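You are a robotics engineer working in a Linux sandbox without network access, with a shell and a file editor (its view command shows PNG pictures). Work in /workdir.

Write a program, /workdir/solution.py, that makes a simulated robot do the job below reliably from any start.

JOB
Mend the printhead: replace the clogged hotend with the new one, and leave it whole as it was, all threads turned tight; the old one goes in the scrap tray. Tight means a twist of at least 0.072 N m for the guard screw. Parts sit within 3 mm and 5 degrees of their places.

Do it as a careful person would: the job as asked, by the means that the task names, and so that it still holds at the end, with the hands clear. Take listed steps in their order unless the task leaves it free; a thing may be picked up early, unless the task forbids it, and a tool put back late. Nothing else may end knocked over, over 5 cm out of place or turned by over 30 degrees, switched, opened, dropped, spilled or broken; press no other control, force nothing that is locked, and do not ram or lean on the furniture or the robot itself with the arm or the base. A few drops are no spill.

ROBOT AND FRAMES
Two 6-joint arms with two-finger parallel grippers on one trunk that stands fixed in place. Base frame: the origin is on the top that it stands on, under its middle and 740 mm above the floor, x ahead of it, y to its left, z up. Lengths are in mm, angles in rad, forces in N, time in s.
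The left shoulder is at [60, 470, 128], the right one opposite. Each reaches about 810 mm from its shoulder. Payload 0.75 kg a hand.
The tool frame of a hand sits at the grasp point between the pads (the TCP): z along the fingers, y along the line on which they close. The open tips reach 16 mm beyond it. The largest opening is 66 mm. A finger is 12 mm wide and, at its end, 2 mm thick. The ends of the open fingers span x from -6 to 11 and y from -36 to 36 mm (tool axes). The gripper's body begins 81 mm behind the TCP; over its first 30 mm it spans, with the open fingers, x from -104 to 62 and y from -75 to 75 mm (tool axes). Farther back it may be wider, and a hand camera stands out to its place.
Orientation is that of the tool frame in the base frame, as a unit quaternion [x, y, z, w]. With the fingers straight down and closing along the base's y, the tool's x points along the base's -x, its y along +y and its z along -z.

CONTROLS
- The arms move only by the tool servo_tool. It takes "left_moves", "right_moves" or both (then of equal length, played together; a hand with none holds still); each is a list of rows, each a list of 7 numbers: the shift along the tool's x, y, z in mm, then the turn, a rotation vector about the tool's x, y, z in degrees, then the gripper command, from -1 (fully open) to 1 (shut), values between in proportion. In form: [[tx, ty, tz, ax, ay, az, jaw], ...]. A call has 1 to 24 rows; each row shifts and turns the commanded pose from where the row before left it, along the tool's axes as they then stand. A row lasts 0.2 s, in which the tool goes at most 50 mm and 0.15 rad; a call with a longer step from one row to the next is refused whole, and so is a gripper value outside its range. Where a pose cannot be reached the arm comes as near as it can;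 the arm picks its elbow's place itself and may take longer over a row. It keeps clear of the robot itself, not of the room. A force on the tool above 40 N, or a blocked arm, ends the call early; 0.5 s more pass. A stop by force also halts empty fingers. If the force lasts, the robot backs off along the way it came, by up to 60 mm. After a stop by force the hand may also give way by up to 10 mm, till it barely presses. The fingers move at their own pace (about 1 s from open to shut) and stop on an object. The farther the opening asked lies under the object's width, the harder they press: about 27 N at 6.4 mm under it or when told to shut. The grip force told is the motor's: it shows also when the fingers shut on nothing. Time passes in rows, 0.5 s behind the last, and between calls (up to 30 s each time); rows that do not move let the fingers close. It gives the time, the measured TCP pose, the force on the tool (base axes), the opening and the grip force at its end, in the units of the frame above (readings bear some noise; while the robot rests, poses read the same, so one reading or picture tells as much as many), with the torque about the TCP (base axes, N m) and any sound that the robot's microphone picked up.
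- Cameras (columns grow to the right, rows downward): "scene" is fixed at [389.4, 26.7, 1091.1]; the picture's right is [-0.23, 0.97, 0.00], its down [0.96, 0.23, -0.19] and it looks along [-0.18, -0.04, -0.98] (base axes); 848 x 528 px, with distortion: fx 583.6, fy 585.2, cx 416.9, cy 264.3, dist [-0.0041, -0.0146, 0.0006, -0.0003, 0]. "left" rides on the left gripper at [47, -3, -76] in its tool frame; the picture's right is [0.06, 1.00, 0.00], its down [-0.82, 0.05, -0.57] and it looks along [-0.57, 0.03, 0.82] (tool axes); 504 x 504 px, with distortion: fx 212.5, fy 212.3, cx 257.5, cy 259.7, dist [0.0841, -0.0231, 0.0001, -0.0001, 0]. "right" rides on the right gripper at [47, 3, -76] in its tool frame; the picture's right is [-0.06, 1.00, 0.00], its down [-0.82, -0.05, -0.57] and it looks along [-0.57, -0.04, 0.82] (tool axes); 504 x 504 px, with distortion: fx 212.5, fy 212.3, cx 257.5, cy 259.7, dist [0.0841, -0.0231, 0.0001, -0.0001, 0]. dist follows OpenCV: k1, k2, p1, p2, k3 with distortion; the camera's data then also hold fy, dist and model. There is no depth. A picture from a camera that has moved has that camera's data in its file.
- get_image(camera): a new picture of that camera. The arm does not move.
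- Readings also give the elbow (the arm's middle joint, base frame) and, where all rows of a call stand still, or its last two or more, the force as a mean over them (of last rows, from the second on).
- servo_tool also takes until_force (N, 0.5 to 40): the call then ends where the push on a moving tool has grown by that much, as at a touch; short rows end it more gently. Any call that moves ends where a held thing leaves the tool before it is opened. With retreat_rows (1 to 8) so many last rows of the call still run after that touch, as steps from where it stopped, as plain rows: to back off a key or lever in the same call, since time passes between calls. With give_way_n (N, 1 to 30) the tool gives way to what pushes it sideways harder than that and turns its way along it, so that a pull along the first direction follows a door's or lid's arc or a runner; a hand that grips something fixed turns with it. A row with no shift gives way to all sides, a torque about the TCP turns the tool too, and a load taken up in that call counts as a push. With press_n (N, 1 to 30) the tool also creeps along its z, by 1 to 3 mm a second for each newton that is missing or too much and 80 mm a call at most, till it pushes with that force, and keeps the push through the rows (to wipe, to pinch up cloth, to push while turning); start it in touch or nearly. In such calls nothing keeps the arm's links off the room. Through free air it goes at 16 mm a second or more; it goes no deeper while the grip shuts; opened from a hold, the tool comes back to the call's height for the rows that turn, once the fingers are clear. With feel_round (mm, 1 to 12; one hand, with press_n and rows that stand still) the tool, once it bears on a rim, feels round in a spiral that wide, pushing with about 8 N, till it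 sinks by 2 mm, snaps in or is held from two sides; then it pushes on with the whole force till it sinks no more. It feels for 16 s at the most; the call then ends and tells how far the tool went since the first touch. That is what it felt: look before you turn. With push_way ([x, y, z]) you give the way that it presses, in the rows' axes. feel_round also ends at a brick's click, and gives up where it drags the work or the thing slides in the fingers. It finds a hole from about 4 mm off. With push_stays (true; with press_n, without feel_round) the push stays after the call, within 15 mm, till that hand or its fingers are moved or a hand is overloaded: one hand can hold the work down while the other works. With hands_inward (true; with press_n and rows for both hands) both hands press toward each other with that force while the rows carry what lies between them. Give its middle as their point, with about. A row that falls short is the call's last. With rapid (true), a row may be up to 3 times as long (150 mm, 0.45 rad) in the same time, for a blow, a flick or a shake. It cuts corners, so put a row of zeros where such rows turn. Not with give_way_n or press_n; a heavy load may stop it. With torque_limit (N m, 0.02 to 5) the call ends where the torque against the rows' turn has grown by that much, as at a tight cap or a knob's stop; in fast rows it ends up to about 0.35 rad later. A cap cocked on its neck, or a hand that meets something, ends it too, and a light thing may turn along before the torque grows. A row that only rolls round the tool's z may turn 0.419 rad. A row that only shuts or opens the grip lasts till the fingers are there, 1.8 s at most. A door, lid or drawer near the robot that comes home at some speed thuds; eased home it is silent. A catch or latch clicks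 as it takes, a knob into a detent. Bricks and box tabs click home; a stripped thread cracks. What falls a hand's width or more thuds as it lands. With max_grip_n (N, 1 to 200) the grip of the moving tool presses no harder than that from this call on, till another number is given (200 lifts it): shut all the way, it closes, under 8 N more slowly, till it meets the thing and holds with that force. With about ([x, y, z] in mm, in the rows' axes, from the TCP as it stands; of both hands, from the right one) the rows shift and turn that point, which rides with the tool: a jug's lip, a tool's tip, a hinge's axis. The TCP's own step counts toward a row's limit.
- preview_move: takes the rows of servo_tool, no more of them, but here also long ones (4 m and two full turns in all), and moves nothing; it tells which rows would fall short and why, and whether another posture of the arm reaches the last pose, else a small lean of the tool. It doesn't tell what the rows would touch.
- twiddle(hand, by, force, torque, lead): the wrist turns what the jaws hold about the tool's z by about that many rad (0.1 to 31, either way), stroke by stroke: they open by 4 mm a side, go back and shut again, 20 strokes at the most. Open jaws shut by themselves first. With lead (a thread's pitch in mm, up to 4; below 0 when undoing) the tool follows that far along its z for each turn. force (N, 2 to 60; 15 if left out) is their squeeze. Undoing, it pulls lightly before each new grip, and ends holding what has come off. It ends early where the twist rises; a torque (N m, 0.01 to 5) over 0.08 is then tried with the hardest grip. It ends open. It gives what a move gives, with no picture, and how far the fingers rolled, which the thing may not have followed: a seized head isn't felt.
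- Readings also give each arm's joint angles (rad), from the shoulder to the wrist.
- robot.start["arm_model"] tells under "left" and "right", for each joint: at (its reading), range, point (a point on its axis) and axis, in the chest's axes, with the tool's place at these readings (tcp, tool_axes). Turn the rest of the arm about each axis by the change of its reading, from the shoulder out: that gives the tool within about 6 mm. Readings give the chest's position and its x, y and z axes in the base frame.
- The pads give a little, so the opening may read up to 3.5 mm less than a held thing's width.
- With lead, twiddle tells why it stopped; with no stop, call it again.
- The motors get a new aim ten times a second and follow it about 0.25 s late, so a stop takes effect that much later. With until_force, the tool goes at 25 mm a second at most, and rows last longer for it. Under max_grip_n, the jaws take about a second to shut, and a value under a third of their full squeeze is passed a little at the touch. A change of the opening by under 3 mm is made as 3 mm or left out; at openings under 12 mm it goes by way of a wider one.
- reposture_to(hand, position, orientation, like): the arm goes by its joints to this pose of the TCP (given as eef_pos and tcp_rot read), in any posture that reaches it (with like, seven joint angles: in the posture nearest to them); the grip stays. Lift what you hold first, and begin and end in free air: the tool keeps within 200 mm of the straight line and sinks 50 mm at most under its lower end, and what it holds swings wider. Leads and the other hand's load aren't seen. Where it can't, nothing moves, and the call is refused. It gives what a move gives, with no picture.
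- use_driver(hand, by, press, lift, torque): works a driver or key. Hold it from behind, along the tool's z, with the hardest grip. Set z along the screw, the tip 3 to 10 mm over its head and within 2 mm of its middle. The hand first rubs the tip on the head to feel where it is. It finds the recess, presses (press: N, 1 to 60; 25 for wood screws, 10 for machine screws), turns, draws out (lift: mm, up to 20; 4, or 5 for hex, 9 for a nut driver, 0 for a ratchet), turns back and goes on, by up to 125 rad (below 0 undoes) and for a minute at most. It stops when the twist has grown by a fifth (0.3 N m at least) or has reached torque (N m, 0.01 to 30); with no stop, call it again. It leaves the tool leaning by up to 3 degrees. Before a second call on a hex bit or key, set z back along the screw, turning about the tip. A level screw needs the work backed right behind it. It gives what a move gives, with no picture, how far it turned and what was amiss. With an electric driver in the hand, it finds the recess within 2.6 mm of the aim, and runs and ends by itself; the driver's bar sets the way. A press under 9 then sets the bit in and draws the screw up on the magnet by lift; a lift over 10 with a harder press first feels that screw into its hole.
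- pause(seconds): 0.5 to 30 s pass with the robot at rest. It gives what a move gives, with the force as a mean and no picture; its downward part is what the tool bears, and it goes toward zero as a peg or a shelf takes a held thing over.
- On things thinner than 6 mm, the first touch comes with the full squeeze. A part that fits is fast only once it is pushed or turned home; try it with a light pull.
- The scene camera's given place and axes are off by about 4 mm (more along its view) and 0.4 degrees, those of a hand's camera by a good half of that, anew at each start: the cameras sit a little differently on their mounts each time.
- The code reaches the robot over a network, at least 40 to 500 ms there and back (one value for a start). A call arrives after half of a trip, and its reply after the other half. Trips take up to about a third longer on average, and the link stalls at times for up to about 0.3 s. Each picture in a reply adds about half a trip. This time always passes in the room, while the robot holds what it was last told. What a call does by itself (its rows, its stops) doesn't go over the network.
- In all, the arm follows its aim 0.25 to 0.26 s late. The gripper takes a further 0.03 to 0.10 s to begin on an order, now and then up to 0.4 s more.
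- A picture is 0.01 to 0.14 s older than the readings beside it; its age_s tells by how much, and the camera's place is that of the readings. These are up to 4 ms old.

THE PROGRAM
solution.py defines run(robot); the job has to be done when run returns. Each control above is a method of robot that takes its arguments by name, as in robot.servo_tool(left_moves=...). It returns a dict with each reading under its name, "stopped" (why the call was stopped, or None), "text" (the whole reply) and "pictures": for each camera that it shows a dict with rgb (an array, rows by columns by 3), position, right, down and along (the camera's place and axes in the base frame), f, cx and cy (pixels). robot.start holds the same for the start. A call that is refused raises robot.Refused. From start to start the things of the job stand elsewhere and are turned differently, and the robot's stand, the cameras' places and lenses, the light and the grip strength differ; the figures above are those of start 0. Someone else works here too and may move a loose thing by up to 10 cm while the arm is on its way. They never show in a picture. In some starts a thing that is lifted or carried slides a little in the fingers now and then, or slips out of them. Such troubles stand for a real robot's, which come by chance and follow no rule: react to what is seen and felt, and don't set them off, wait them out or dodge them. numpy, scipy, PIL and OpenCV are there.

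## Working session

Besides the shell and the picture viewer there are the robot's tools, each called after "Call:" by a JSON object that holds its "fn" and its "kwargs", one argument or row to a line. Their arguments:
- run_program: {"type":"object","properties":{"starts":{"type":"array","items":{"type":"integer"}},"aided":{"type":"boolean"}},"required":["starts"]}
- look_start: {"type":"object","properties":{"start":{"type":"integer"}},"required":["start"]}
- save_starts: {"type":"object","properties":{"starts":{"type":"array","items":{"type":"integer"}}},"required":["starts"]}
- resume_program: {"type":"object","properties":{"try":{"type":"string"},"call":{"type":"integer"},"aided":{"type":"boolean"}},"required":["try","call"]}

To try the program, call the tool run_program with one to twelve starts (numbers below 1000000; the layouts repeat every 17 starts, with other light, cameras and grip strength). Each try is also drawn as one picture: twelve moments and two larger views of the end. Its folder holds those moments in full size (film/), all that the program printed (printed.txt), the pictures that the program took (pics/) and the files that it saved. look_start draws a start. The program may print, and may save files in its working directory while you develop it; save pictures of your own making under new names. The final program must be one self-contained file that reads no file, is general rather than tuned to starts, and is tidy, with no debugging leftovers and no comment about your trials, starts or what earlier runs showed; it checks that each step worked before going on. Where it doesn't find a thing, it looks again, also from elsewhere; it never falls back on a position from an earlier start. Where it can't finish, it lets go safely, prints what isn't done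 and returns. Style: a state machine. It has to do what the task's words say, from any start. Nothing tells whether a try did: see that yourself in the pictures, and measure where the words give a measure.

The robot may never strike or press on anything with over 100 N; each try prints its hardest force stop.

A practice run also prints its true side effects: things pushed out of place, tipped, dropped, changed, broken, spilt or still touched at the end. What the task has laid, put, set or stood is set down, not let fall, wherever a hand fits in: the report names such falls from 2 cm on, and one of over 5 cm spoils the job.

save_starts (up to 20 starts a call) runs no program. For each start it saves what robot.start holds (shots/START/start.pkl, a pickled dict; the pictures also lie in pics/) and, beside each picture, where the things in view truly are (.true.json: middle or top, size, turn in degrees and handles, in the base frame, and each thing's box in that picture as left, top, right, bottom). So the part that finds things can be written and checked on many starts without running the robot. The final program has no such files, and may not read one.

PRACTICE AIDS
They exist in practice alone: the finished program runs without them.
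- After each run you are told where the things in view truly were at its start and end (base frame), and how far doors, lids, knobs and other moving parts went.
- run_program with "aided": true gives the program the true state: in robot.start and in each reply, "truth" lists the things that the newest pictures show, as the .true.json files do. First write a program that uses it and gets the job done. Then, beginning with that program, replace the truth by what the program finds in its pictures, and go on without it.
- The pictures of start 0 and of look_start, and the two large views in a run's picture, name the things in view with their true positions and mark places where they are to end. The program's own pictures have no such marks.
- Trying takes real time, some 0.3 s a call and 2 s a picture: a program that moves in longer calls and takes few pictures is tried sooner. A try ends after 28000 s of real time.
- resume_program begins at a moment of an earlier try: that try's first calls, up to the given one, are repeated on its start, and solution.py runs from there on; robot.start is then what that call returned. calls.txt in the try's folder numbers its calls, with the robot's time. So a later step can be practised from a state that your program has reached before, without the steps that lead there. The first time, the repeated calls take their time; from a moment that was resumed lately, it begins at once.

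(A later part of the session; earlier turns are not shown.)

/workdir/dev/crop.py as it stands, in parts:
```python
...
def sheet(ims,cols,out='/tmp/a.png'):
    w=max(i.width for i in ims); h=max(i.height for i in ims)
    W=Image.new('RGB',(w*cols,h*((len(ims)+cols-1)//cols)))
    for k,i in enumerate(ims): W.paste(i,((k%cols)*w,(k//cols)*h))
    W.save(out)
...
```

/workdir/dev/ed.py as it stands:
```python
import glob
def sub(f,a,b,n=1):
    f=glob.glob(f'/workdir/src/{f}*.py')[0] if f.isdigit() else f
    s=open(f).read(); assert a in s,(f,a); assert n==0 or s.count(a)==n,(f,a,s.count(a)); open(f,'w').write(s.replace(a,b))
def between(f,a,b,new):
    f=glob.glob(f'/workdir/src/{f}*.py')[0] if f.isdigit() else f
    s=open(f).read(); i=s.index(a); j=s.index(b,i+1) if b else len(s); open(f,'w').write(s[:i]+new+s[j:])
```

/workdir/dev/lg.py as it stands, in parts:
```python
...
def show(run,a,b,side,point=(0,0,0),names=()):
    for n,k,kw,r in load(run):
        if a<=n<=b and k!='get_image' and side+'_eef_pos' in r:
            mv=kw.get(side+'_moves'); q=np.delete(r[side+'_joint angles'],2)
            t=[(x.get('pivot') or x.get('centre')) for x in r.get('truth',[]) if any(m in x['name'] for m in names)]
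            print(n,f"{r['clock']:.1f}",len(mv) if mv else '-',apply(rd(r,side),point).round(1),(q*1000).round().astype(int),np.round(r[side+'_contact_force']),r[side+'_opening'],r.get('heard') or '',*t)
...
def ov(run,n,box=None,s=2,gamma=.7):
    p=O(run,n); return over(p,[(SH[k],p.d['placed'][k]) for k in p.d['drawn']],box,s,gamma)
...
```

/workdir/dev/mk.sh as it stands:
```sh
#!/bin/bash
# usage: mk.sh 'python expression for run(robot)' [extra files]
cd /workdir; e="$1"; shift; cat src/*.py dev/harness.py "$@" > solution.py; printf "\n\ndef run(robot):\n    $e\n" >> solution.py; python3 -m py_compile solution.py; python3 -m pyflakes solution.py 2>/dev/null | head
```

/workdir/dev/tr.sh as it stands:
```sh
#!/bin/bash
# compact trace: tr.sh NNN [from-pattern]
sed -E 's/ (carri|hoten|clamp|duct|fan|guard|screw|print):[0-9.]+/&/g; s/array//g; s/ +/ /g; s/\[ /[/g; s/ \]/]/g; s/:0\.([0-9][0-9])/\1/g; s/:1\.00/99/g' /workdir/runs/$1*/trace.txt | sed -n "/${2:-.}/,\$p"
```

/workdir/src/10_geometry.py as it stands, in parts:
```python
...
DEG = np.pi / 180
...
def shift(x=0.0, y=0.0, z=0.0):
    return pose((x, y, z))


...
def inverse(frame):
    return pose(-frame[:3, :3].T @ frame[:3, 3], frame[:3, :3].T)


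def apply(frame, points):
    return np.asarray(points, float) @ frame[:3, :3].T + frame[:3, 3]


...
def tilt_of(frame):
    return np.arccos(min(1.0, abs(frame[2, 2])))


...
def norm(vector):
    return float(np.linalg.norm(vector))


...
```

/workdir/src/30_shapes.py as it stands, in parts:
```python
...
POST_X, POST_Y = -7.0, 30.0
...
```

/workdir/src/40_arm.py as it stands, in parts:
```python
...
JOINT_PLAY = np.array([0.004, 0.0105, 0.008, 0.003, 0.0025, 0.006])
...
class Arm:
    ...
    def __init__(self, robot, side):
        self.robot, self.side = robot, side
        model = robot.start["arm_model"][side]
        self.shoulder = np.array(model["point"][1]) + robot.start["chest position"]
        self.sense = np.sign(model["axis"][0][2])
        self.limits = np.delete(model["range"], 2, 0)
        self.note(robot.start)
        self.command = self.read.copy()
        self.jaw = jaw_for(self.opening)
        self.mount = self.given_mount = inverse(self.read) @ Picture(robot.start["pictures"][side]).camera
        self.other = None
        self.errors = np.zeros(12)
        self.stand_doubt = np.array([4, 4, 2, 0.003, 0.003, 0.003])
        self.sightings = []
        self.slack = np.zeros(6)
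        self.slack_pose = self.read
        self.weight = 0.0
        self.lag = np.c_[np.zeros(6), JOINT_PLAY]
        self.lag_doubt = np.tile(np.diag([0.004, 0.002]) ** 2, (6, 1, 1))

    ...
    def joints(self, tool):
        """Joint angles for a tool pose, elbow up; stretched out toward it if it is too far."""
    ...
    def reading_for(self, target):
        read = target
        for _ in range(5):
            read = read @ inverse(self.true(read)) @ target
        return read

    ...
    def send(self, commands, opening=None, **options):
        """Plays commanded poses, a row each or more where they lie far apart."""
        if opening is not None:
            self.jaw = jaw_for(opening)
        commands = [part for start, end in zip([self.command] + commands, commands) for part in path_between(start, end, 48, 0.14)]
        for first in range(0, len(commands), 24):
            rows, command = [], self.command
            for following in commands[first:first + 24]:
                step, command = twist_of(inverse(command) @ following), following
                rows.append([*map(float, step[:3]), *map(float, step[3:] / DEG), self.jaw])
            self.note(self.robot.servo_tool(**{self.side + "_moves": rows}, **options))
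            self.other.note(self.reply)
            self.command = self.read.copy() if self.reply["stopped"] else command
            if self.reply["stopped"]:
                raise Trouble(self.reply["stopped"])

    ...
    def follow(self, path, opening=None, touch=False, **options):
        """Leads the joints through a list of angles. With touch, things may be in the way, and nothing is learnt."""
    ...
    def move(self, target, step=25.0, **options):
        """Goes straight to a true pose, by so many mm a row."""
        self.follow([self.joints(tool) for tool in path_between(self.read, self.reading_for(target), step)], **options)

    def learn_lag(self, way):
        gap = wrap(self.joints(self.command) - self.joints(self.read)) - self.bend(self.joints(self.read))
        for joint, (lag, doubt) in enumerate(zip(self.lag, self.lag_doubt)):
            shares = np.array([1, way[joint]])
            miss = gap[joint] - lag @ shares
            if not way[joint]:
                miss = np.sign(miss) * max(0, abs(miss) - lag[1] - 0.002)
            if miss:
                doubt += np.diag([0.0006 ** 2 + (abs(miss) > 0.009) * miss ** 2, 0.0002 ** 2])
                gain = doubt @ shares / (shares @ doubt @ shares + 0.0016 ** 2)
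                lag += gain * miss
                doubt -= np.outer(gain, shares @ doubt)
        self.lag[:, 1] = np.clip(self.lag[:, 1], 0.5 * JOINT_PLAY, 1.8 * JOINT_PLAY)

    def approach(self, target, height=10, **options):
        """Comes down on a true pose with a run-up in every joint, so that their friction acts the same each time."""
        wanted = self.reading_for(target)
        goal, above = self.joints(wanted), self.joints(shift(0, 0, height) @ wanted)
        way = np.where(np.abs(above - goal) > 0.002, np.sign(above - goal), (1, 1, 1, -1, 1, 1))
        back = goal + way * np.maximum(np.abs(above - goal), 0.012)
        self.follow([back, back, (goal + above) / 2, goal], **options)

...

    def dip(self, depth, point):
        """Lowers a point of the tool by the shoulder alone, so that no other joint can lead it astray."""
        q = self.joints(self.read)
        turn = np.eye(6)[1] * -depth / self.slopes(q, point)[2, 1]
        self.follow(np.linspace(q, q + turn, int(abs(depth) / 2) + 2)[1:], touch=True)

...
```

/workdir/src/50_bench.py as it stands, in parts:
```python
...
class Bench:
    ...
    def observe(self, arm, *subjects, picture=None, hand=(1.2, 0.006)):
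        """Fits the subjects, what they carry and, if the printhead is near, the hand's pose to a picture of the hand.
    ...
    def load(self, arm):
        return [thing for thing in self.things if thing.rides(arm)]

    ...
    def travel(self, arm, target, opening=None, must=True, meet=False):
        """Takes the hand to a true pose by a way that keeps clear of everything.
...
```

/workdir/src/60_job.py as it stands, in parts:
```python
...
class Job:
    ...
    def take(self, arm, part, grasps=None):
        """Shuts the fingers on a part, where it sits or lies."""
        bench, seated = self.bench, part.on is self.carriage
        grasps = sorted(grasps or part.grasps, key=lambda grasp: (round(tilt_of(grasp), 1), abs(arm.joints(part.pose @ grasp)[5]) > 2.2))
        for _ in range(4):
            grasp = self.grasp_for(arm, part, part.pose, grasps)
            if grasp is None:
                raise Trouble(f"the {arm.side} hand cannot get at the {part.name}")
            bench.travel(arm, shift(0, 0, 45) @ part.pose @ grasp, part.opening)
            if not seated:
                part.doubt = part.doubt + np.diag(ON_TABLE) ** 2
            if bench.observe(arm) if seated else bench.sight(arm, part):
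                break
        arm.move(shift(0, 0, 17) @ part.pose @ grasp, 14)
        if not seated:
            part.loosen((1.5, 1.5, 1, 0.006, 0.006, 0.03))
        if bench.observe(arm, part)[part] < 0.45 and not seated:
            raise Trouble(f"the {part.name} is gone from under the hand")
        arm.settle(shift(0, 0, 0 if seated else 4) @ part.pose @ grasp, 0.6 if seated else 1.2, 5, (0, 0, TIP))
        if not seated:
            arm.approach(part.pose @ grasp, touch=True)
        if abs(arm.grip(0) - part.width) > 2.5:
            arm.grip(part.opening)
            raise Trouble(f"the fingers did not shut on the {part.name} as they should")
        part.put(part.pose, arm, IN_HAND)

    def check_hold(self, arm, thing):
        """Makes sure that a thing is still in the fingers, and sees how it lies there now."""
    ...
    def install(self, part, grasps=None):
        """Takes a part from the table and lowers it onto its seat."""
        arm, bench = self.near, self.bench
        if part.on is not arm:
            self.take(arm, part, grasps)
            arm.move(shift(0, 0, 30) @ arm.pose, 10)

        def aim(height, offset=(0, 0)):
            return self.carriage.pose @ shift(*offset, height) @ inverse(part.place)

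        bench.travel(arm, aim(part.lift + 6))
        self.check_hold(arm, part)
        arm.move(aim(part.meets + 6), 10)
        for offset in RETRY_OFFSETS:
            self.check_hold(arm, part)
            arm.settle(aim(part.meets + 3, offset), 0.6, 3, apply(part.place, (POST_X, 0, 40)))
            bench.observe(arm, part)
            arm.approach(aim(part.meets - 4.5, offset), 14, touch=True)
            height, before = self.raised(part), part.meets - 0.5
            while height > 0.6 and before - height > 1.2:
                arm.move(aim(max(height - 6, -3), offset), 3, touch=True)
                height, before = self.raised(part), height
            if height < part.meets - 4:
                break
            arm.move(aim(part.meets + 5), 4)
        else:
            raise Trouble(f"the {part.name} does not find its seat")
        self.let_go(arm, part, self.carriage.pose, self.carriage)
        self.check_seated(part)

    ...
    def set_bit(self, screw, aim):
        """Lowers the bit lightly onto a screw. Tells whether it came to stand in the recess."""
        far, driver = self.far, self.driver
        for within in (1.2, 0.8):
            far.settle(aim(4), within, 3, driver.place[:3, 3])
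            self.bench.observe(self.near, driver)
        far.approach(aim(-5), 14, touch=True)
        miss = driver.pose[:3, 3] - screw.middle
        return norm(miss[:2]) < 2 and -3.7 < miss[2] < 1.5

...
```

Call:
{"fn": "resume_program", "kwargs": {
  "try": "053_start2",
  "call": 367,
  "aided": true
}}

```text
start 2: the program ran to its end; ended at 514 s after 63 calls; force stops 0; side effects: ph clamp is still touched; picture: runs/054_start2/film.png
truly, at the start (base frame, mm): new hotend middle [41.0, -123.0, 11.0], turned -133.0 degrees; neck clamp middle [181.0, 70.0, 35.0], turned -90.0 degrees; fan duct middle [162.0, 70.0, 29.0], turned -90.0 degrees; small fan middle [159.0, 70.0, 49.0], turned -90.0 degrees; fan guard middle [162.0, 70.0, 53.0], turned -90.0 degrees; guard screw middle [181.0, 40.0, 54.0], turned -90.0 degrees; clogged hotend middle [156.0, 70.0, 23.0], turned -90.0 degrees; scrap tray top [68.0, -275.0, 4.0], turned -90.0 degrees; electric cross screwdriver middle [247.0, -191.0, 159.0], turned -111.0 degrees; cross screwdriver middle [276.0, -113.0, 101.0], turned -111.0 degrees; way bar (green end pushed in: it drives in; red: o middle [252.0, -193.0, 108.0], slid to -5.0 (shut -5.0, open 5.0); leaflet middle [482.0, 96.0, 133.0], turned -84.0 degrees; tool block middle [261.0, -151.0, 35.0], turned -111.0 degrees; printhead carriage middle [188.0, 70.0, 30.0], turned -90.0 degrees; scrap tray middle [68.0, -275.0, 13.0], turned -90.0 degrees
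truly, at the end (base frame, mm): new hotend middle [157.0, 69.0, 23.0], turned -90.0 degrees; neck clamp middle [181.0, 68.0, 61.0], turned -89.0 degrees; fan duct middle [212.0, 189.0, 19.0], turned -90.0 degrees; small fan middle [209.0, 189.0, 39.0], turned -90.0 degrees; fan guard middle [123.0, 209.0, 3.0], turned -90.0 degrees; clogged hotend middle [72.0, -280.0, 15.0], turned -178.0 degrees; scrap tray top [68.0, -275.0, 4.0], turned -90.0 degrees; printhead carriage middle [188.0, 70.0, 30.0], turned -90.0 degrees; cross screwdriver middle [276.0, -113.0, 101.0], turned -111.0 degrees; electric cross screwdriver middle [247.0, -194.0, 159.0], turned -110.0 degrees; tool block middle [261.0, -151.0, 35.0], turned -111.0 degrees; screw block middle [48.0, 240.0, 7.0], turned -90.0 degrees; way bar (green end pushed in: it drives in; red: o middle [251.0, -195.0, 108.0], slid to -5.0 (shut -5.0, open 5.0); electric cross screwdriver shaft middle [245.0, -191.0, 55.0], turned to 10284.2 degrees (shut 0.0, open 360.0); leaflet middle [482.0, 96.0, 133.0], turned -84.0 degrees; scrap tray middle [68.0, -275.0, 13.0], turned -90.0 degrees
truly, parts that move: way bar (green end pushed in: it drives in; red: o slides from -5 (shut) to 5 (open) mm: -5 at the start, -5 to -5 on the way, -5 at the end; electric cross screwdriver shaft turns from 0 (shut) to 360 (open) degrees: 10284.2 at the start, 10284.2 to 10284.2 on the way, 10284.2 at the end
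clamp_on: the neck clamp does not find its seat
stopped
t 513.7 calls 430
```

```bash
cd /workdir && dev/tr.sh 054 | cut -c1-250
```

```text
=== clamp_on call 367 t=0
[367] t=0 > install neck clamp
[367] t=0 > take left neck clamp 
[369] obs l [0.6 -0.5 0.2 -0.1 0. 0.1] print84 carri76 hoten78 clamp99 est[46.4 150. 5.2] true[48. 149. 5.] y-44.4/-45.0 t0.2/0 ('H', ([-140. , 79.4, 11.]))
[371] obs l [0.3 -0.2 -0. 0. -0. 0.] print77 carri60 hoten68 clamp99 est[46.2 149.9 5.3] true[48. 149. 5.] y-44.2/-45.0 t0.2/0 ('H', ([-140.1, 79.2, 11.2]))
[377] obs l [1.3 -0.4 0.4 0.1 -0.1 0.] print79 carri99 hoten65 clamp96 est[180.6 72.8 76.7] true[182. 70. 77.] y-90.4/-91.0 t1.3/0 ('H', ([-6.5, 0.9, 82.4]))
[379] obs l [0. 0.3 -0.2 0. -0. 0.] print95 carri99 hoten64 clamp91 est[177.2 70.5 62.4] true[178. 68. 63.] y-88.9/-89.0 t0.8/1 ('H', ([-9.9, -1.5, 68.1]))
[383] obs l [-0.1 -0.2 -0.1 0. -0.1 -0.] print89 carri99 hoten64 clamp89 est[180.6 71.4 59.5] true[182. 69. 60.] y-89.2/-89.0 t0.5/1 ('H', ([-6.6, -0.7, 65.2]))
[386] obs l [-0. -0.1 0.2 -0. 0. -0.] print88 carri99 hoten71 clamp93 est[180.9 69.5 61.9] true[182. 67. 62.] y-89.2/-89.0 t0.9/0 ('H', ([-6.3, -2.5, 67.5]))
[390] obs l [0.2 -0.1 0. 0. -0. 0.] print89 carri99 hoten71 clamp96 est[179.5 72.5 59.5] true[181. 70. 59.] y-89.6/-90.0 t0.2/1 ('H', ([-7.6, 0.3, 65.1]))
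[393] obs l [0.1 -0.1 0.1 0. -0.1 -0.] print94 carri84 hoten64 clamp96 est[181.5 72.1 61.4] true[183. 69. 61.] y-89.1/-89.0 t0.8/0 ('H', ([-5.6, -0. , 67.1]))
[397] obs l [-0.1 0.4 -0.1 -0. -0. -0.] print93 carri76 hoten71 clamp91 est[181.9 70.8 59.8] true[183. 68. 59.] y-88.9/-89.0 t0.2/1 ('H', ([-5.2, -1.4, 65.4]))
[400] obs l [0. -0.2 0.2 0. -0. 0.] print92 carri99 hoten65 clamp89 est[180.6 71.5 61.4] true[182. 69. 61.] y-89.0/-89.0 t0.4/1 ('H', ([-6.5, -0.7, 67.]))
[402] obs l [0.3 0.1 -0.3 0.1 -0. -0.] print96 carri99 hoten65 clamp87 est[180.3 71.3 60.1] true[181. 69. 60.] y-89.0/-89.0 t0.6/1 ('H', ([-6.8, -0.9, 65.7]))
[405] obs l [-0.3 -0.2 0.1 -0. -0.1 0.] print92 carri99 hoten63 clamp89 est[180.3 70. 60.7] true[181. 67. 60.] y-89.1/-89.0 t0.7/1 ('H', ([-6.9, -2.1, 66.3]))
[409] obs l [0.2 0.1 -0.2 -0. 0. -0.] print92 carri99 hoten60 clamp91 est[180.8 71.5 59.4] true[182. 69. 59.] y-89.3/-90.0 t0.7/1 ('H', ([-6.3, -0.7, 65.]))
[412] obs l [0. -0. 0.2 0. -0. 0.] print92 carri99 hoten65 clamp89 est[180.8 70.6 60.6] true[182. 68. 60.] y-89.3/-89.0 t0.8/0 ('H', ([-6.3, -1.6, 66.2]))
[415] obs l [0.1 0.2 0.1 -0. -0. 0.] print92 carri94 hoten65 clamp83 est[179.8 69.7 59.8] true[181. 67. 59.] y-89.4/-89.0 t0.7/1 ('H', ([-7.3, -2.5, 65.4]))
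[418] obs l [-0.1 -0.2 -0.3 0. 0. -0.] print90 carri99 hoten77 clamp89 est[179.6 71.8 62.4] true[181. 69. 62.] y-89.3/-89.0 t1.0/1 ('H', ([-7.5, -0.4, 67.9]))
[421] obs l [-0.3 0.2 0.1 0. 0. -0.] print92 carri99 hoten64 clamp91 est[182. 70.5 59.6] true[183. 67. 59.] y-89.3/-89.0 t0.5/1 ('H', ([-5.1, -1.8, 65.1]))
[424] obs l [0.1 -0.1 0.1 -0. -0. -0.] print92 carri99 hoten77 clamp89 est[179.8 71.1 61.5] true[181. 68. 61.] y-89.1/-89.0 t0.7/1 ('H', ([-7.3, -1.1, 67.]))
[428] obs l [0.1 0.2 -0.2 0. -0. -0.] print93 carri99 hoten74 clamp87 est[179.8 71.5 60.] true[181. 68. 59.] y-89.2/-89.0 t0.6/1 ('H', ([-7.3, -0.7, 65.5]))
=== recover call 430 t=514
=== end call 430 t=514
```

```bash
cd /workdir && python3 - <<'E'
import sys; sys.path.insert(0,'dev')
from lg import *
show('054',378,430,'left',(0,0,16),('neck','carri'))
sheet([ov('054',n,(130,110,390,370),2,.6) for n in (383,390,409)]+[ov('051',n,(130,110,390,370),2,.6) for n in (215,217,237)],3)
E
```

```text
378 462.3 2 [174.5  59.4  64.4] [1290  304 1665   21 1159 -246] [ 1. -1.  3.] 12.7  [178.0, 68.0, 63.0] [188.0, 70.0, 30.0]
380 464.0 4 [176.1  59.9  61.6] [1288  314 1660   14 1164 -241] [ 0. -0.  3.] 12.7  [180.0, 69.0, 60.0] [188.0, 70.0, 30.0]
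381 465.4 4 [177.1  59.3  61.1] [1286  316 1658   12 1162 -251] [-1. -2.  3.] 12.7  [181.0, 68.0, 60.0] [188.0, 70.0, 30.0]
382 466.8 4 [177.9  60.2  61.4] [1286  312 1662    9 1159 -248] [-1. -2.  3.] 12.7  [182.0, 69.0, 60.0] [188.0, 70.0, 30.0]
384 468.5 4 [178.1  58.7  57.8] [1286  321 1662   10 1150 -250] [ 0. -2. 12.] 12.7  [182.0, 67.0, 56.0] [188.0, 70.0, 30.0]
385 469.4 2 [178.1  58.4  63. ] [1286  318 1649   10 1169 -250] [ 1. -2. -5.] 12.7  [182.0, 67.0, 62.0] [188.0, 70.0, 30.0]
387 471.1 4 [178.5  59.8  61.1] [1286  326 1644    9 1182 -251] [-1. -1.  3.] 12.7  [182.0, 69.0, 60.0] [188.0, 70.0, 30.0]
388 472.5 4 [178.   58.6  60. ] [1290  321 1655    0 1161 -236] [ 0. -1.  4.] 12.7  [182.0, 67.0, 59.0] [188.0, 70.0, 30.0]
389 473.9 4 [176.7  61.4  60.5] [1290  321 1653    7 1178 -253] [-1. -1.  2.] 12.7  [181.0, 70.0, 59.0] [188.0, 70.0, 30.0]
391 475.6 4 [177.8  60.1  57.5] [1288  323 1662    5 1157 -237] [-1. -2. 12.] 12.7  [182.0, 69.0, 56.0] [188.0, 70.0, 30.0]
392 476.5 2 [178.7  60.7  62.3] [1288  318 1651    0 1176 -243] [-0. -1. -6.] 12.7  [183.0, 69.0, 61.0] [188.0, 70.0, 30.0]
394 478.2 4 [179.2  60.3  61. ] [1288  328 1639    0 1187 -236] [-0. -0.  4.] 12.7  [183.0, 69.0, 60.0] [188.0, 70.0, 30.0]
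395 479.6 4 [177.9  59.7  61. ] [1292  325 1644   -3 1182 -243] [-0. -1.  3.] 12.7  [182.0, 69.0, 60.0] [188.0, 70.0, 30.0]
396 481.0 4 [179.2  59.5  60.6] [1290  330 1639   -2 1187 -237] [-1. -1.  4.] 12.7  [183.0, 68.0, 60.0] [188.0, 70.0, 30.0]
398 482.7 4 [178.1  59.1  57.4] [1295  330 1649   -9 1168 -230] [-1. -3. 12.] 12.7  [182.0, 68.0, 56.0] [188.0, 70.0, 30.0]
399 483.7 2 [177.8  60.2  62.1] [1295  328 1637   -9 1192 -230] [ 1. -0. -5.] 12.7  [182.0, 69.0, 61.0] [188.0, 70.0, 30.0]
401 485.3 4 [177.2  60.   60.8] [1299  328 1641  -16 1189 -223] [ 0. -1.  3.] 12.7  [181.0, 69.0, 60.0] [188.0, 70.0, 30.0]
403 487.0 4 [177.1  58.5  57.2] [1299  333 1644  -12 1173 -234] [-0. -4. 13.] 12.7  [181.0, 67.0, 56.0] [188.0, 70.0, 30.0]
404 488.1 2 [177.3  58.5  61.3] [1297  330 1635  -10 1189 -229] [-0. -0. -6.] 12.7  [181.0, 67.0, 60.0] [188.0, 70.0, 30.0]
406 489.8 4 [177.3  59.7  60.2] [1299  330 1641  -12 1187 -230] [-1. -1.  3.] 12.7  [181.0, 68.0, 59.0] [188.0, 70.0, 30.0]
407 491.2 4 [177.1  60.6  61.1] [1300  328 1641  -17 1192 -227] [-1. -2.  2.] 12.7  [181.0, 69.0, 60.0] [188.0, 70.0, 30.0]
408 492.6 4 [178.   60.1  60.2] [1297  330 1642  -16 1185 -230] [-1. -1.  3.] 12.7  [182.0, 69.0, 59.0] [188.0, 70.0, 30.0]
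410 494.2 4 [177.5  59.6  58.5] [1297  332 1642  -12 1182 -225] [-1. -2. 15.] 12.7  [182.0, 68.0, 56.0] [188.0, 70.0, 30.0]
411 495.0 1 [177.8  58.8  62.1] [1300  332 1630  -19 1197 -225] [-1.  7. -3.] 12.7  [182.0, 68.0, 60.0] [188.0, 70.0, 30.0]
413 496.7 4 [178.4  59.   60.4] [1302  342 1620  -26 1210 -213] [-0. -2.  3.] 12.7  [183.0, 68.0, 59.0] [188.0, 70.0, 30.0]
414 498.1 4 [177.5  58.2  61.4] [1304  337 1625  -24 1201 -220] [-0. -1.  4.] 12.7  [181.0, 67.0, 59.0] [188.0, 70.0, 30.0]
416 499.8 4 [177.6  58.9  58.3] [1304  340 1630  -24 1194 -211] [ 1. -4. 11.] 12.7  [182.0, 67.0, 56.0] [188.0, 70.0, 30.0]
417 500.9 2 [176.8  60.2  63.8] [1307  332 1627  -30 1211 -213] [ 0. -1. -6.] 12.7  [181.0, 69.0, 62.0] [188.0, 70.0, 30.0]
419 502.5 4 [179.   59.5  61.8] [1302  344 1614  -28 1220 -218] [ 0. -2.  3.] 12.7  [183.0, 68.0, 60.0] [188.0, 70.0, 30.0]
420 503.9 4 [178.9  58.9  61. ] [1307  349 1609  -37 1223 -213] [ 0. -1.  3.] 12.7  [183.0, 67.0, 59.0] [188.0, 70.0, 30.0]
422 505.6 4 [178.7  58.8  58.2] [1306  349 1620  -31 1208 -211] [ 0. -4. 13.] 12.7  [183.0, 67.0, 56.0] [188.0, 70.0, 30.0]
423 506.6 2 [176.9  59.3  62.6] [1311  346 1607  -37 1230 -206] [-0.  0. -6.] 12.7  [181.0, 68.0, 61.0] [188.0, 70.0, 30.0]
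425 508.2 4 [177.1  59.2  60.2] [1311  351 1607  -37 1229 -208] [-0. -1.  3.] 12.7  [181.0, 68.0, 59.0] [188.0, 70.0, 30.0]
426 509.6 4 [175.6  59.1  61.1] [1314  351 1604  -38 1236 -204] [-1. -0.  3.] 12.7  [180.0, 68.0, 59.0] [188.0, 70.0, 30.0]
427 511.0 4 [176.8  59.7  61.5] [1311  346 1613  -37 1227 -208] [ 0. -1.  3.] 12.7  [181.0, 68.0, 60.0] [188.0, 70.0, 30.0]
429 512.7 4 [176.2  59.3  57.9] [1316  354 1611  -44 1223 -202] [ 0. -4. 12.] 12.7  [180.0, 68.0, 56.0] [188.0, 70.0, 30.0]
430 513.7 2 [176.6  58.9  63. ] [1316  349 1600  -44 1239 -202] [-1.  0. -5.] 12.7  [181.0, 68.0, 61.0] [188.0, 70.0, 30.0]
```

View /tmp/a.png

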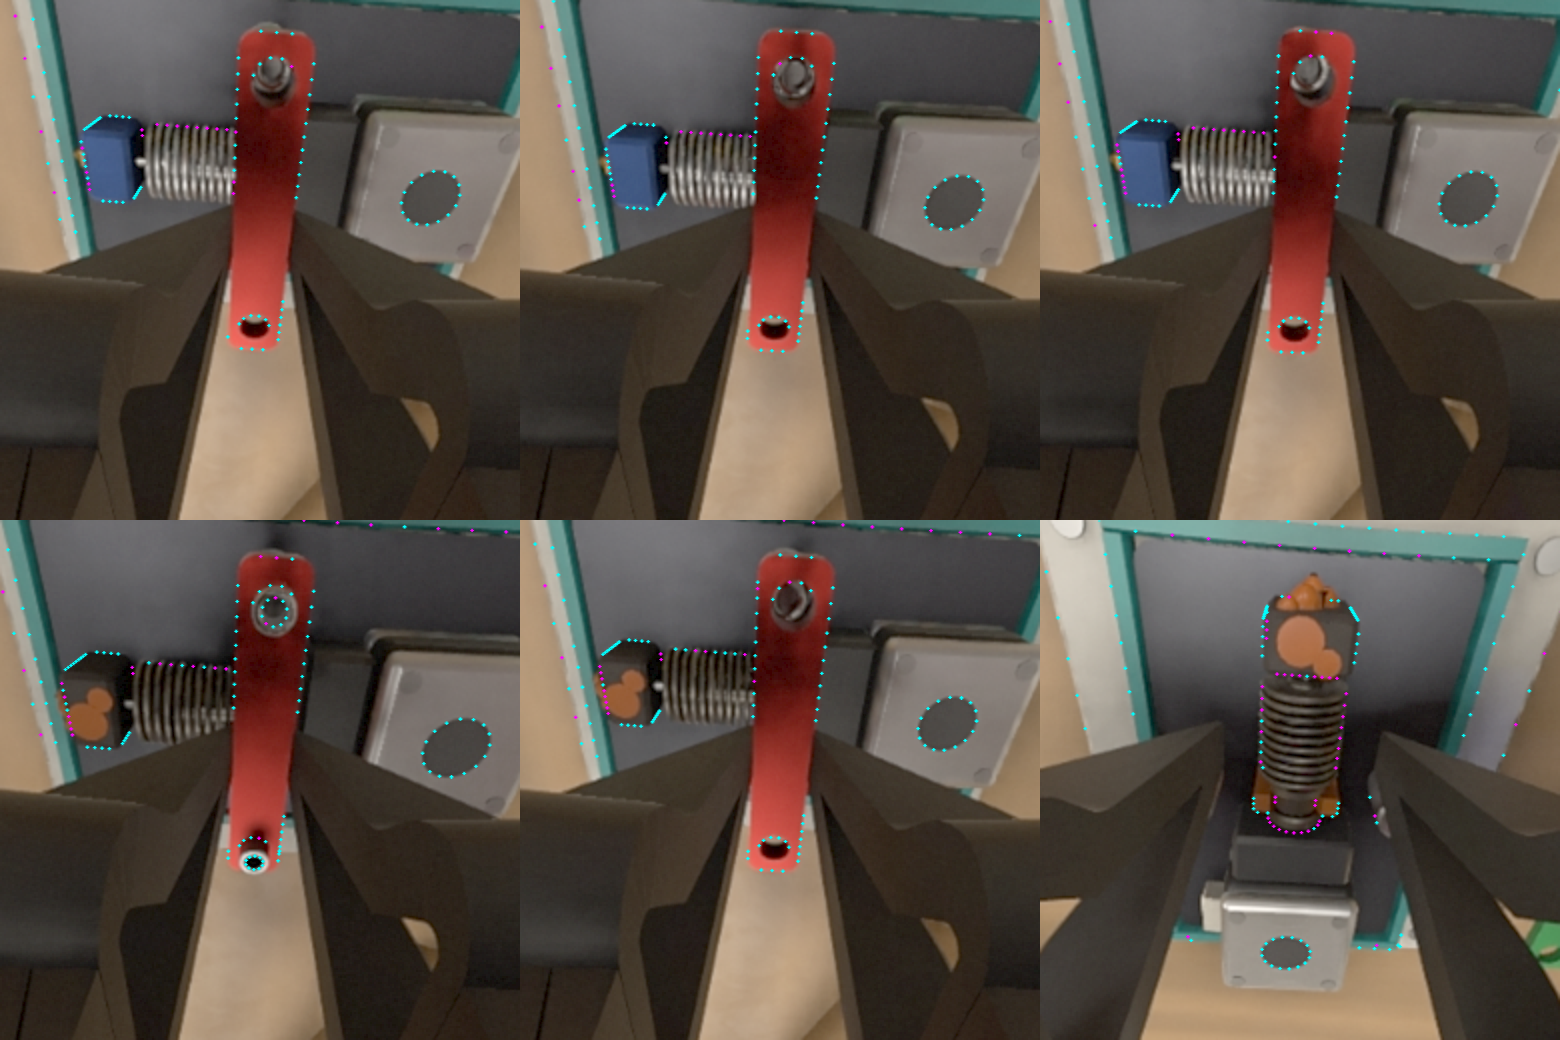

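```bash
cd /workdir && python3 - <<'E'
import sys; sys.path.insert(0,'dev')
from ed import *
between('40','    def approach(self','    def dip(self','''    def approach(self, target, height=10):
        """Comes down on a true pose with a run-up in every joint, so that their friction acts the same each time."""
        wanted = self.reading_for(target)
        goal, above = self.joints(wanted), self.joints(shift(0, 0, height) @ wanted)
        way = np.where(np.abs(above - goal) > 0.002, np.sign(above - goal), (1, 1, 1, -1, 1, 1))
        back = goal + way * np.maximum(np.abs(above - goal), 0.012)
        self.follow([back, back, (goal + above) / 2, goal], touch=True)

    def settle(self, target, within=0.5, tries=6, point=(0, 0, 0)):
        """Comes down on a true pose again and again, trimming the aim, till a point of the tool ends where it should."""
        for attempt in range(tries):
            self.approach(shift(*self.trim) @ target)
            miss = apply(target, point) - apply(self.pose, point)
            if norm(miss * (1, 1, 0.5)) < within:
                break
            self.trim = np.clip(self.trim + miss * max(0.45, 0.8 - 0.2 * attempt), -4, 4)

    def nudge(self, *offsets):
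        """Shifts the command by each offset in turn, which leaves every joint's friction as it is."""
        self.send([shift(*offset) @ self.command for offset in offsets])

''')
sub('40','''        self.lag[:, 1] = np.clip(self.lag[:, 1], 0.5 * JOINT_PLAY, 1.8 * JOINT_PLAY)
''','''        self.lag[:, 1] = np.clip(self.lag[:, 1], 0.5 * JOINT_PLAY, 1.8 * JOINT_PLAY)
        self.trim = np.zeros(3)
''')
sub('40','''        self.lag_doubt = np.tile''','''        self.trim = np.zeros(3)
        self.lag_doubt = np.tile''')
sub('60','arm.approach(part.pose @ grasp, touch=True)','arm.nudge(-2 * Z, -4 * Z)')
sub('60','far.approach(aim(-5), 14, touch=True)','far.nudge(-3 * Z, -6 * Z, -9 * Z)')
sub('60','arm.approach(aim(part.meets - 4.5, offset), 14, touch=True)','arm.nudge(-3 * Z, -6 * Z)')
E
cat > dev/e35.py <<'E'
def exp(j, name='clamp', modes=(0, 1, 2), n=18):
    d = _pk.load(open(_glob.glob('/workdir/runs/053*/ck_311.pkl')[0], 'rb'))
    for t in (j.guard, j.clamp, j.duct, j.driver, j.block, j.tray):
        if t.on is None: t.place = d['things'][t.name]['place']
    arm, b, part = j.near, j.bench, getattr(j, name); arm.trim = np.zeros(3)
    j.take(arm, part); arm.move(shift(0, 0, 30) @ arm.pose, 10)
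    aim = lambda h, o=(0, 0): j.carriage.pose @ shift(*o, h) @ inverse(part.place)
    b.travel(arm, aim(part.lift + 6)); j.check_hold(arm, part); arm.move(aim(part.meets + 6), 10)
    rng = np.random.default_rng(0); P = (POST_X, 0, 40)
    def at(): return (apply(inverse(j.carriage.pose) @ part.pose, P) - P - Z * part.meets).round(1)
    obs = b.observe; global T; T0 = T
    for k in range(n):
        mode = modes[k % len(modes)]; off = rng.normal(size=2) * (0.7 if mode != 2 else 0)
        T = lambda *a: None
        j.check_hold(arm, part); n0 = j.robot.n
        arm.settle(aim(part.meets + 2, off), 0.4 if mode == 2 else 0.9, 6, apply(part.place, P)); n0 = j.robot.n - n0
        b.observe(arm, part); T = T0; s0 = at(); t0 = j.robot.clock
        arm.nudge(-2.5 * Z, -5 * Z); s1 = at()
        if s1[2] > -1.8:
            if mode == 0:
                arm.send([arm.command] * 2, press_n=5, feel_round=3); T0('   ', arm.reply['text'][:0], [l for l in arm.reply['text'].split('\n') if 'feel' in l or 'felt' in l][:1]); arm.command = None
                arm.command = arm.read.copy()
            elif mode == 1:
                ang = np.arange(1, 22) * 1.05; r = np.linspace(1, 3.2, 21)
                arm.nudge(*np.c_[r * np.cos(ang), r * np.sin(ang), 0 * r], (0, 0, 0))
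        s2 = at(); tt = [t for t in j.robot.truth if t['name'] == part.name][0]
        T(k, 'mode', mode, 'settle', n0, s0, 'touch', s1, 'end', s2, 'IN' if s2[2] < -1.8 else '--', tt['centre'], tt['tilt'], f'hand tilt {tilt_of(arm.pose)/DEG:.1f} dt {j.robot.clock-t0:.0f}', arm.reply['left_contact_force'])
        arm.move(shift(0, 0, 8 - s2[2]) @ arm.pose, 4)
E
dev/mk.sh "harness(robot, exp, resume=('053',367))" dev/e35.py
```

```text
(no output)
```

Call:
{"fn": "resume_program", "kwargs": {
  "try": "053_start2",
  "call": 367,
  "aided": true
}}

```text
start 2: the program ran to its end; ended at 477 s after 18 calls; force stops 0; side effects: ph clamp is still touched; picture: runs/055_start2/film.png
truly, at the start (base frame, mm): new hotend middle [41.0, -123.0, 11.0], turned -133.0 degrees; neck clamp middle [181.0, 70.0, 35.0], turned -90.0 degrees; fan duct middle [162.0, 70.0, 29.0], turned -90.0 degrees; small fan middle [159.0, 70.0, 49.0], turned -90.0 degrees; fan guard middle [162.0, 70.0, 53.0], turned -90.0 degrees; guard screw middle [181.0, 40.0, 54.0], turned -90.0 degrees; clogged hotend middle [156.0, 70.0, 23.0], turned -90.0 degrees; scrap tray top [68.0, -275.0, 4.0], turned -90.0 degrees; electric cross screwdriver middle [247.0, -191.0, 159.0], turned -111.0 degrees; cross screwdriver middle [276.0, -113.0, 101.0], turned -111.0 degrees; way bar (green end pushed in: it drives in; red: o middle [252.0, -193.0, 108.0], slid to -5.0 (shut -5.0, open 5.0); leaflet middle [482.0, 96.0, 133.0], turned -84.0 degrees; tool block middle [261.0, -151.0, 35.0], turned -111.0 degrees; printhead carriage middle [188.0, 70.0, 30.0], turned -90.0 degrees; scrap tray middle [68.0, -275.0, 13.0], turned -90.0 degrees
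truly, at the end (base frame, mm): new hotend middle [157.0, 69.0, 23.0], turned -90.0 degrees; neck clamp middle [182.0, 69.0, 35.0], turned -90.0 degrees; fan duct middle [212.0, 189.0, 19.0], turned -90.0 degrees; small fan middle [209.0, 189.0, 39.0], turned -90.0 degrees; fan guard middle [123.0, 209.0, 3.0], turned -90.0 degrees; clogged hotend middle [72.0, -280.0, 15.0], turned -178.0 degrees; scrap tray top [68.0, -275.0, 4.0], turned -90.0 degrees; printhead carriage middle [188.0, 70.0, 30.0], turned -90.0 degrees; electric cross screwdriver middle [247.0, -194.0, 159.0], turned -110.0 degrees; cross screwdriver middle [276.0, -113.0, 101.0], turned -111.0 degrees; screw block middle [48.0, 240.0, 7.0], turned -90.0 degrees; tool block middle [261.0, -151.0, 35.0], turned -111.0 degrees; way bar (green end pushed in: it drives in; red: o middle [251.0, -195.0, 108.0], slid to -5.0 (shut -5.0, open 5.0); electric cross screwdriver shaft middle [245.0, -191.0, 55.0], turned to 10284.2 degrees (shut 0.0, open 360.0); leaflet middle [482.0, 96.0, 133.0], turned -84.0 degrees; scrap tray middle [68.0, -275.0, 13.0], turned -90.0 degrees
truly, parts that move: way bar (green end pushed in: it drives in; red: o slides from -5 (shut) to 5 (open) mm: -5 at the start, -5 to -5 on the way, -5 at the end; electric cross screwdriver shaft turns from 0 (shut) to 360 (open) degrees: 10284.2 at the start, 10284.2 to 10284.2 on the way, 10284.2 at the end
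Traceback (most recent call last):
  File "solution.py", line 1877, in harness
    try: body(job)
         ~~~~^^^^^
  File "solution.py", line 1901, in exp
    arm.send([arm.command] * 2, press_n=5, feel_round=3); T0('   ', arm.reply['text'][:0], [l for l in arm.reply['text'].split('\n') if 'feel' in l or 'felt' in l][:1]); arm.command = None
    ~~~~~~~~^^^^^^^^^^^^^^^^^^^^^^^^^^^^^^^^^^^^^^^^^^^^
  File "solution.py", line 783, in send
    raise Trouble(self.reply["stopped"])
<run_path>.Trouble: stopped in row 2 (left hand): it sank and bears again, or is held from two sides; the commanded pose is now the measured one
t 477.1 calls 385
```

```bash
cd /workdir && dev/tr.sh 055 | cut -c1-250 | tail -32
```

```text
[367] t=0 > take left neck clamp
[369] obs l [0.8 -0.6 0.3 0. -0. 0.1] print86 carri80 hoten74 clamp99 est[46.4 149.9 5.1] true[48. 149. 5.] y-44.4/-45.0 t0.1/0 ('H', ([-139.9, 79.2, 10.9]))
[371] obs l [-0.1 -0.1 0.1 -0. -0. 0.] print72 carri64 hoten80 clamp99 est[46.4 149.8 5.1] true[48. 149. 5.] y-44.3/-45.0 t0.2/0 ('H', ([-140. , 79.1, 10.9]))
[378] obs l [1.3 -0.3 0.3 0. -0. 0.1] print84 carri99 hoten60 clamp88 est[181.3 73.8 77.1] true[182. 72. 78.] y-89.9/-90.0 t1.3/1 ('H', ([-5.8, 1.9, 82.8]))
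[385] !! None stopped in row 2 (left hand): it sank and bears again, or is held from two sides; the commanded pose is now the measured one
Traceback (most recent call last):
 File "solution.py", line 1877, in harness
 try: body(job)
 ~~~~^^^^^
 File "solution.py", line 1901, in exp
 arm.send([arm.command] * 2, press_n=5, feel_round=3); T0(' ', arm.reply['text'][:0], [l for l in arm.reply['text'].split('\n') if 'feel' in l or 'felt' in l][:1]); arm.command = None
 ~~~~~~~~^^^^^^^^^^^^^^^^^^^^^^^^^^^^^^^^^^^^^^^^^^^^
 File "solution.py", line 783, in send
 raise Trouble(self.reply["stopped"])
<run_path>.Trouble: stopped in row 2 (left hand): it sank and bears again, or is held from two sides; the commanded pose is now the measured one

=== end call 385 t=477
```

```bash
cd /workdir && python3 - <<'E'
import sys; sys.path.insert(0,'dev')
from ed import *
sub('40','''            if self.reply["stopped"]:
                raise Trouble''','''            if self.reply["stopped"] and "feel_round" not in options:
                raise Trouble''')
sub('40','''    def dip(self''','''    def feel(self, width, force):
        """Feels round on a rim for the way in, and pushes home."""
        self.send([self.command] * 2, press_n=force, feel_round=width)
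        self.command = self.read.copy()

    def dip(self''')
s=open('dev/e35.py').read(); i=s.index("                arm.send([arm.command] * 2, press_n"); j=s.index("            elif mode == 1")
open('dev/e35.py','w').write(s[:i]+"                arm.feel(3, 5)\n"+s[j:])
sub('dev/e35.py',"arm.move(shift(0, 0, 8 - s2[2]) @ arm.pose, 4)","arm.move(shift(0, 0, 8 - s2[2]) @ arm.pose, 4, touch=True); arm.move(aim(part.meets + 12), 4); arm.move(aim(part.meets + 7), 4)")
E
dev/mk.sh "harness(robot, exp, resume=('053',367))" dev/e35.py
```

```text
(no output)
```

Call:
{"fn": "resume_program", "kwargs": {
  "try": "053_start2",
  "call": 367,
  "aided": true
}}

```text
start 2: the program ran to its end; ended at 625 s after 168 calls; force stops 0; side effects: ph carriage was pushed out of place; ph clamp is still touched; picture: runs/056_start2/film.png
truly, at the start (base frame, mm): new hotend middle [41.0, -123.0, 11.0], turned -133.0 degrees; neck clamp middle [181.0, 70.0, 35.0], turned -90.0 degrees; fan duct middle [162.0, 70.0, 29.0], turned -90.0 degrees; small fan middle [159.0, 70.0, 49.0], turned -90.0 degrees; fan guard middle [162.0, 70.0, 53.0], turned -90.0 degrees; guard screw middle [181.0, 40.0, 54.0], turned -90.0 degrees; clogged hotend middle [156.0, 70.0, 23.0], turned -90.0 degrees; scrap tray top [68.0, -275.0, 4.0], turned -90.0 degrees; electric cross screwdriver middle [247.0, -191.0, 159.0], turned -111.0 degrees; cross screwdriver middle [276.0, -113.0, 101.0], turned -111.0 degrees; way bar (green end pushed in: it drives in; red: o middle [252.0, -193.0, 108.0], slid to -5.0 (shut -5.0, open 5.0); leaflet middle [482.0, 96.0, 133.0], turned -84.0 degrees; tool block middle [261.0, -151.0, 35.0], turned -111.0 degrees; printhead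 carriage middle [188.0, 70.0, 30.0], turned -90.0 degrees; scrap tray middle [68.0, -275.0, 13.0], turned -90.0 degrees
truly, at the end (base frame, mm): new hotend middle [151.0, 71.0, 54.0], turned -90.0 degrees; neck clamp middle [177.0, 70.0, 70.0], turned -89.0 degrees; fan duct middle [212.0, 189.0, 19.0], turned -90.0 degrees; small fan middle [209.0, 189.0, 39.0], turned -90.0 degrees; fan guard middle [123.0, 209.0, 3.0], turned -90.0 degrees; clogged hotend middle [72.0, -280.0, 15.0], turned -178.0 degrees; scrap tray top [68.0, -275.0, 4.0], turned -90.0 degrees; printhead carriage middle [183.0, 71.0, 58.0], turned -90.0 degrees; electric cross screwdriver middle [247.0, -194.0, 159.0], turned -110.0 degrees; cross screwdriver middle [276.0, -113.0, 101.0], turned -111.0 degrees; screw block middle [48.0, 240.0, 7.0], turned -90.0 degrees; tool block middle [261.0, -151.0, 35.0], turned -111.0 degrees; way bar (green end pushed in: it drives in; red: o middle [251.0, -195.0, 108.0], slid to -5.0 (shut -5.0, open 5.0); electric cross screwdriver shaft middle [245.0, -191.0, 55.0], turned to 10284.2 degrees (shut 0.0, open 360.0); leaflet middle [482.0, 96.0, 133.0], turned -84.0 degrees; scrap tray middle [68.0, -275.0, 13.0], turned -90.0 degrees
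truly, parts that move: way bar (green end pushed in: it drives in; red: o slides from -5 (shut) to 5 (open) mm: -5 at the start, -5 to -5 on the way, -5 at the end; electric cross screwdriver shaft turns from 0 (shut) to 360 (open) degrees: 10284.2 at the start, 10284.2 to 10284.2 on the way, 10284.2 at the end
t 624.9 calls 535
```

```bash
cd /workdir && dev/tr.sh 056 | cut -c1-210 | tail -32
```

```text
[367] t=0 > take left neck clamp
[369] obs l [0.8 -0.6 0.3 -0. 0. 0.1] print86 carri74 hoten81 clamp99 est[46.4 149.9 5.] true[48. 149. 5.] y-44.3/-45.0 t0.2/0 ('H', ([-139.9, 79.2, 10.9]))
[371] obs l [-0.1 -0.2 -0.1 -0. -0.1 0.] print80 carri66 hoten68 clamp99 est[46.3 149.8 5.1] true[48. 149. 5.] y-44.3/-45.0 t0.3/0 ('H', ([-140.1, 79.1, 10.9]))
[377] obs l [1.3 -0.5 0.3 0. -0.1 0.] print82 carri99 hoten69 clamp90 est[179.4 72.6 77.2] true[181. 70. 78.] y-88.3/-89.0 t0.8/1 ('H', ([-7.6, 0.6, 82.9]))
[384] !! None stopped in row 2 (left hand): it sank and bears again, or is held from two sides; the commanded pose is now the measured one
0 mode 0 settle 2 [0.7 -1.3 2.6] touch [0.5 -1. -0.4] end [-1.2 2.2 -22.7] IN [180.0, 71.0, 35.0] 0 hand tilt 0.5 dt 11 [0.9, -4.5, 2.4]
1 mode 1 settle 2 [1.7 -0.8 1.5] touch [1.1 0.9 -3.8] end [1.1 0.9 -3.8] IN [182.0, 69.0, 53.0] 1 hand tilt 2.3 dt 1 [-0.6, -2.0, -0.7]
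2 mode 2 settle 3 [0.8 -0.9 1.9] touch [0.3 -0. -2.9] end [0.3 -0. -2.9] IN [181.0, 68.0, 54.0] 1 hand tilt 2.3 dt 1 [0.6, -1.2, -1.0]
3 mode 0 settle 2 [1.8 -1.2 1.9] touch [0.8 0.4 -3.] end [0.8 0.4 -3.] IN [182.0, 68.0, 55.0] 1 hand tilt 2.7 dt 1 [-0.6, -1.0, -0.2]
4 mode 1 settle 2 [-0.9 -2.4 1.3] touch [-1.4 -2. -4.5] end [-1.4 -2. -4.5] IN [179.0, 67.0, 54.0] 1 hand tilt 3.4 dt 1 [0.3, -1.0, -0.9]
5 mode 2 settle 5 [0.4 -1.5 1.9] touch [0. -0.9 -2.7] end [0. -0.9 -2.7] IN [180.0, 68.0, 55.0] 1 hand tilt 3.0 dt 1 [-0.6, -0.6, -1.5]
6 mode 0 settle 2 [-1.2 -1.6 1.4] touch [-2.1 0.4 -2.7] end [-2.1 0.4 -2.7] IN [177.0, 69.0, 57.0] 2 hand tilt 3.4 dt 1 [-0.6, -1.1, -0.7]
7 mode 1 settle 2 [-0.1 -2.1 2.6] touch [-0.8 -1.2 -2.9] end [-0.8 -1.2 -2.9] IN [179.0, 68.0, 58.0] 2 hand tilt 3.4 dt 1 [-0.5, -1.1, -1.6]
8 mode 2 settle 6 [-0.5 -1.7 2.] touch [-1.4 0.1 -2.6] end [-1.4 0.1 -2.6] IN [178.0, 69.0, 58.0] 2 hand tilt 3.1 dt 1 [-0.6, -1.7, -1.8]
9 mode 0 settle 1 [1.2 0. 2.4] touch [0.8 1.1 -2.9] end [0.8 1.1 -2.9] IN [180.0, 70.0, 58.0] 2 hand tilt 3.3 dt 1 [-0.6, -0.3, -1.4]
10 mode 1 settle 1 [2.4 0.1 0.7] touch [2.1 0.8 -3.9] end [2.1 0.8 -3.9] IN [180.0, 70.0, 59.0] 2 hand tilt 3.8 dt 1 [-0.1, 0.3, -1.0]
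11 mode 2 settle 2 [0.2 -1.2 2.1] touch [0.2 -1. -3.4] end [0.2 -1. -3.4] IN [178.0, 69.0, 59.0] 2 hand tilt 3.8 dt 1 [-1.0, -0.4, -0.6]
12 mode 0 settle 1 [0.9 -1.5 2.3] touch [0.5 -0.1 -3.4] end [0.5 -0.1 -3.4] IN [179.0, 69.0, 59.0] 2 hand tilt 3.8 dt 1 [-0.3, -0.9, -0.9]
13 mode 1 settle 1 [0.4 -1.1 1.4] touch [0.3 -0.8 -4.] end [0.3 -0.8 -4.] IN [178.0, 69.0, 58.0] 2 hand tilt 3.9 dt 1 [-0.6, -0.6, -1.2]
14 mode 2 settle 6 [-0.4 -1. 1.] touch [-0.8 -0.4 -3.7] end [-0.8 -0.4 -3.7] IN [177.0, 69.0, 60.0] 2 hand tilt 4.1 dt 1 [-1.3, -2.1, -0.7]
15 mode 0 settle 1 [-0.2 -1.3 2.4] touch [-1. 0.3 -3.4] end [-1. 0.3 -3.4] IN [177.0, 70.0, 60.0] 2 hand tilt 4.5 dt 1 [-1.1, 0.3, -1.7]
16 mode 1 settle 3 [0.1 -1.3 1.9] touch [-0.6 0.8 -2.5] end [-0.6 0.8 -2.5] IN [178.0, 70.0, 61.0] 2 hand tilt 4.6 dt 1 [-0.8, -1.7, -0.8]
17 mode 2 settle 6 [1.6 -0.7 2.] touch [0.8 0.3 -3.7] end [0.8 0.3 -3.7] IN [179.0, 70.0, 60.0] 2 hand tilt 4.8 dt 1 [1.0, -0.7, -0.9]
=== end call 535 t=625
```

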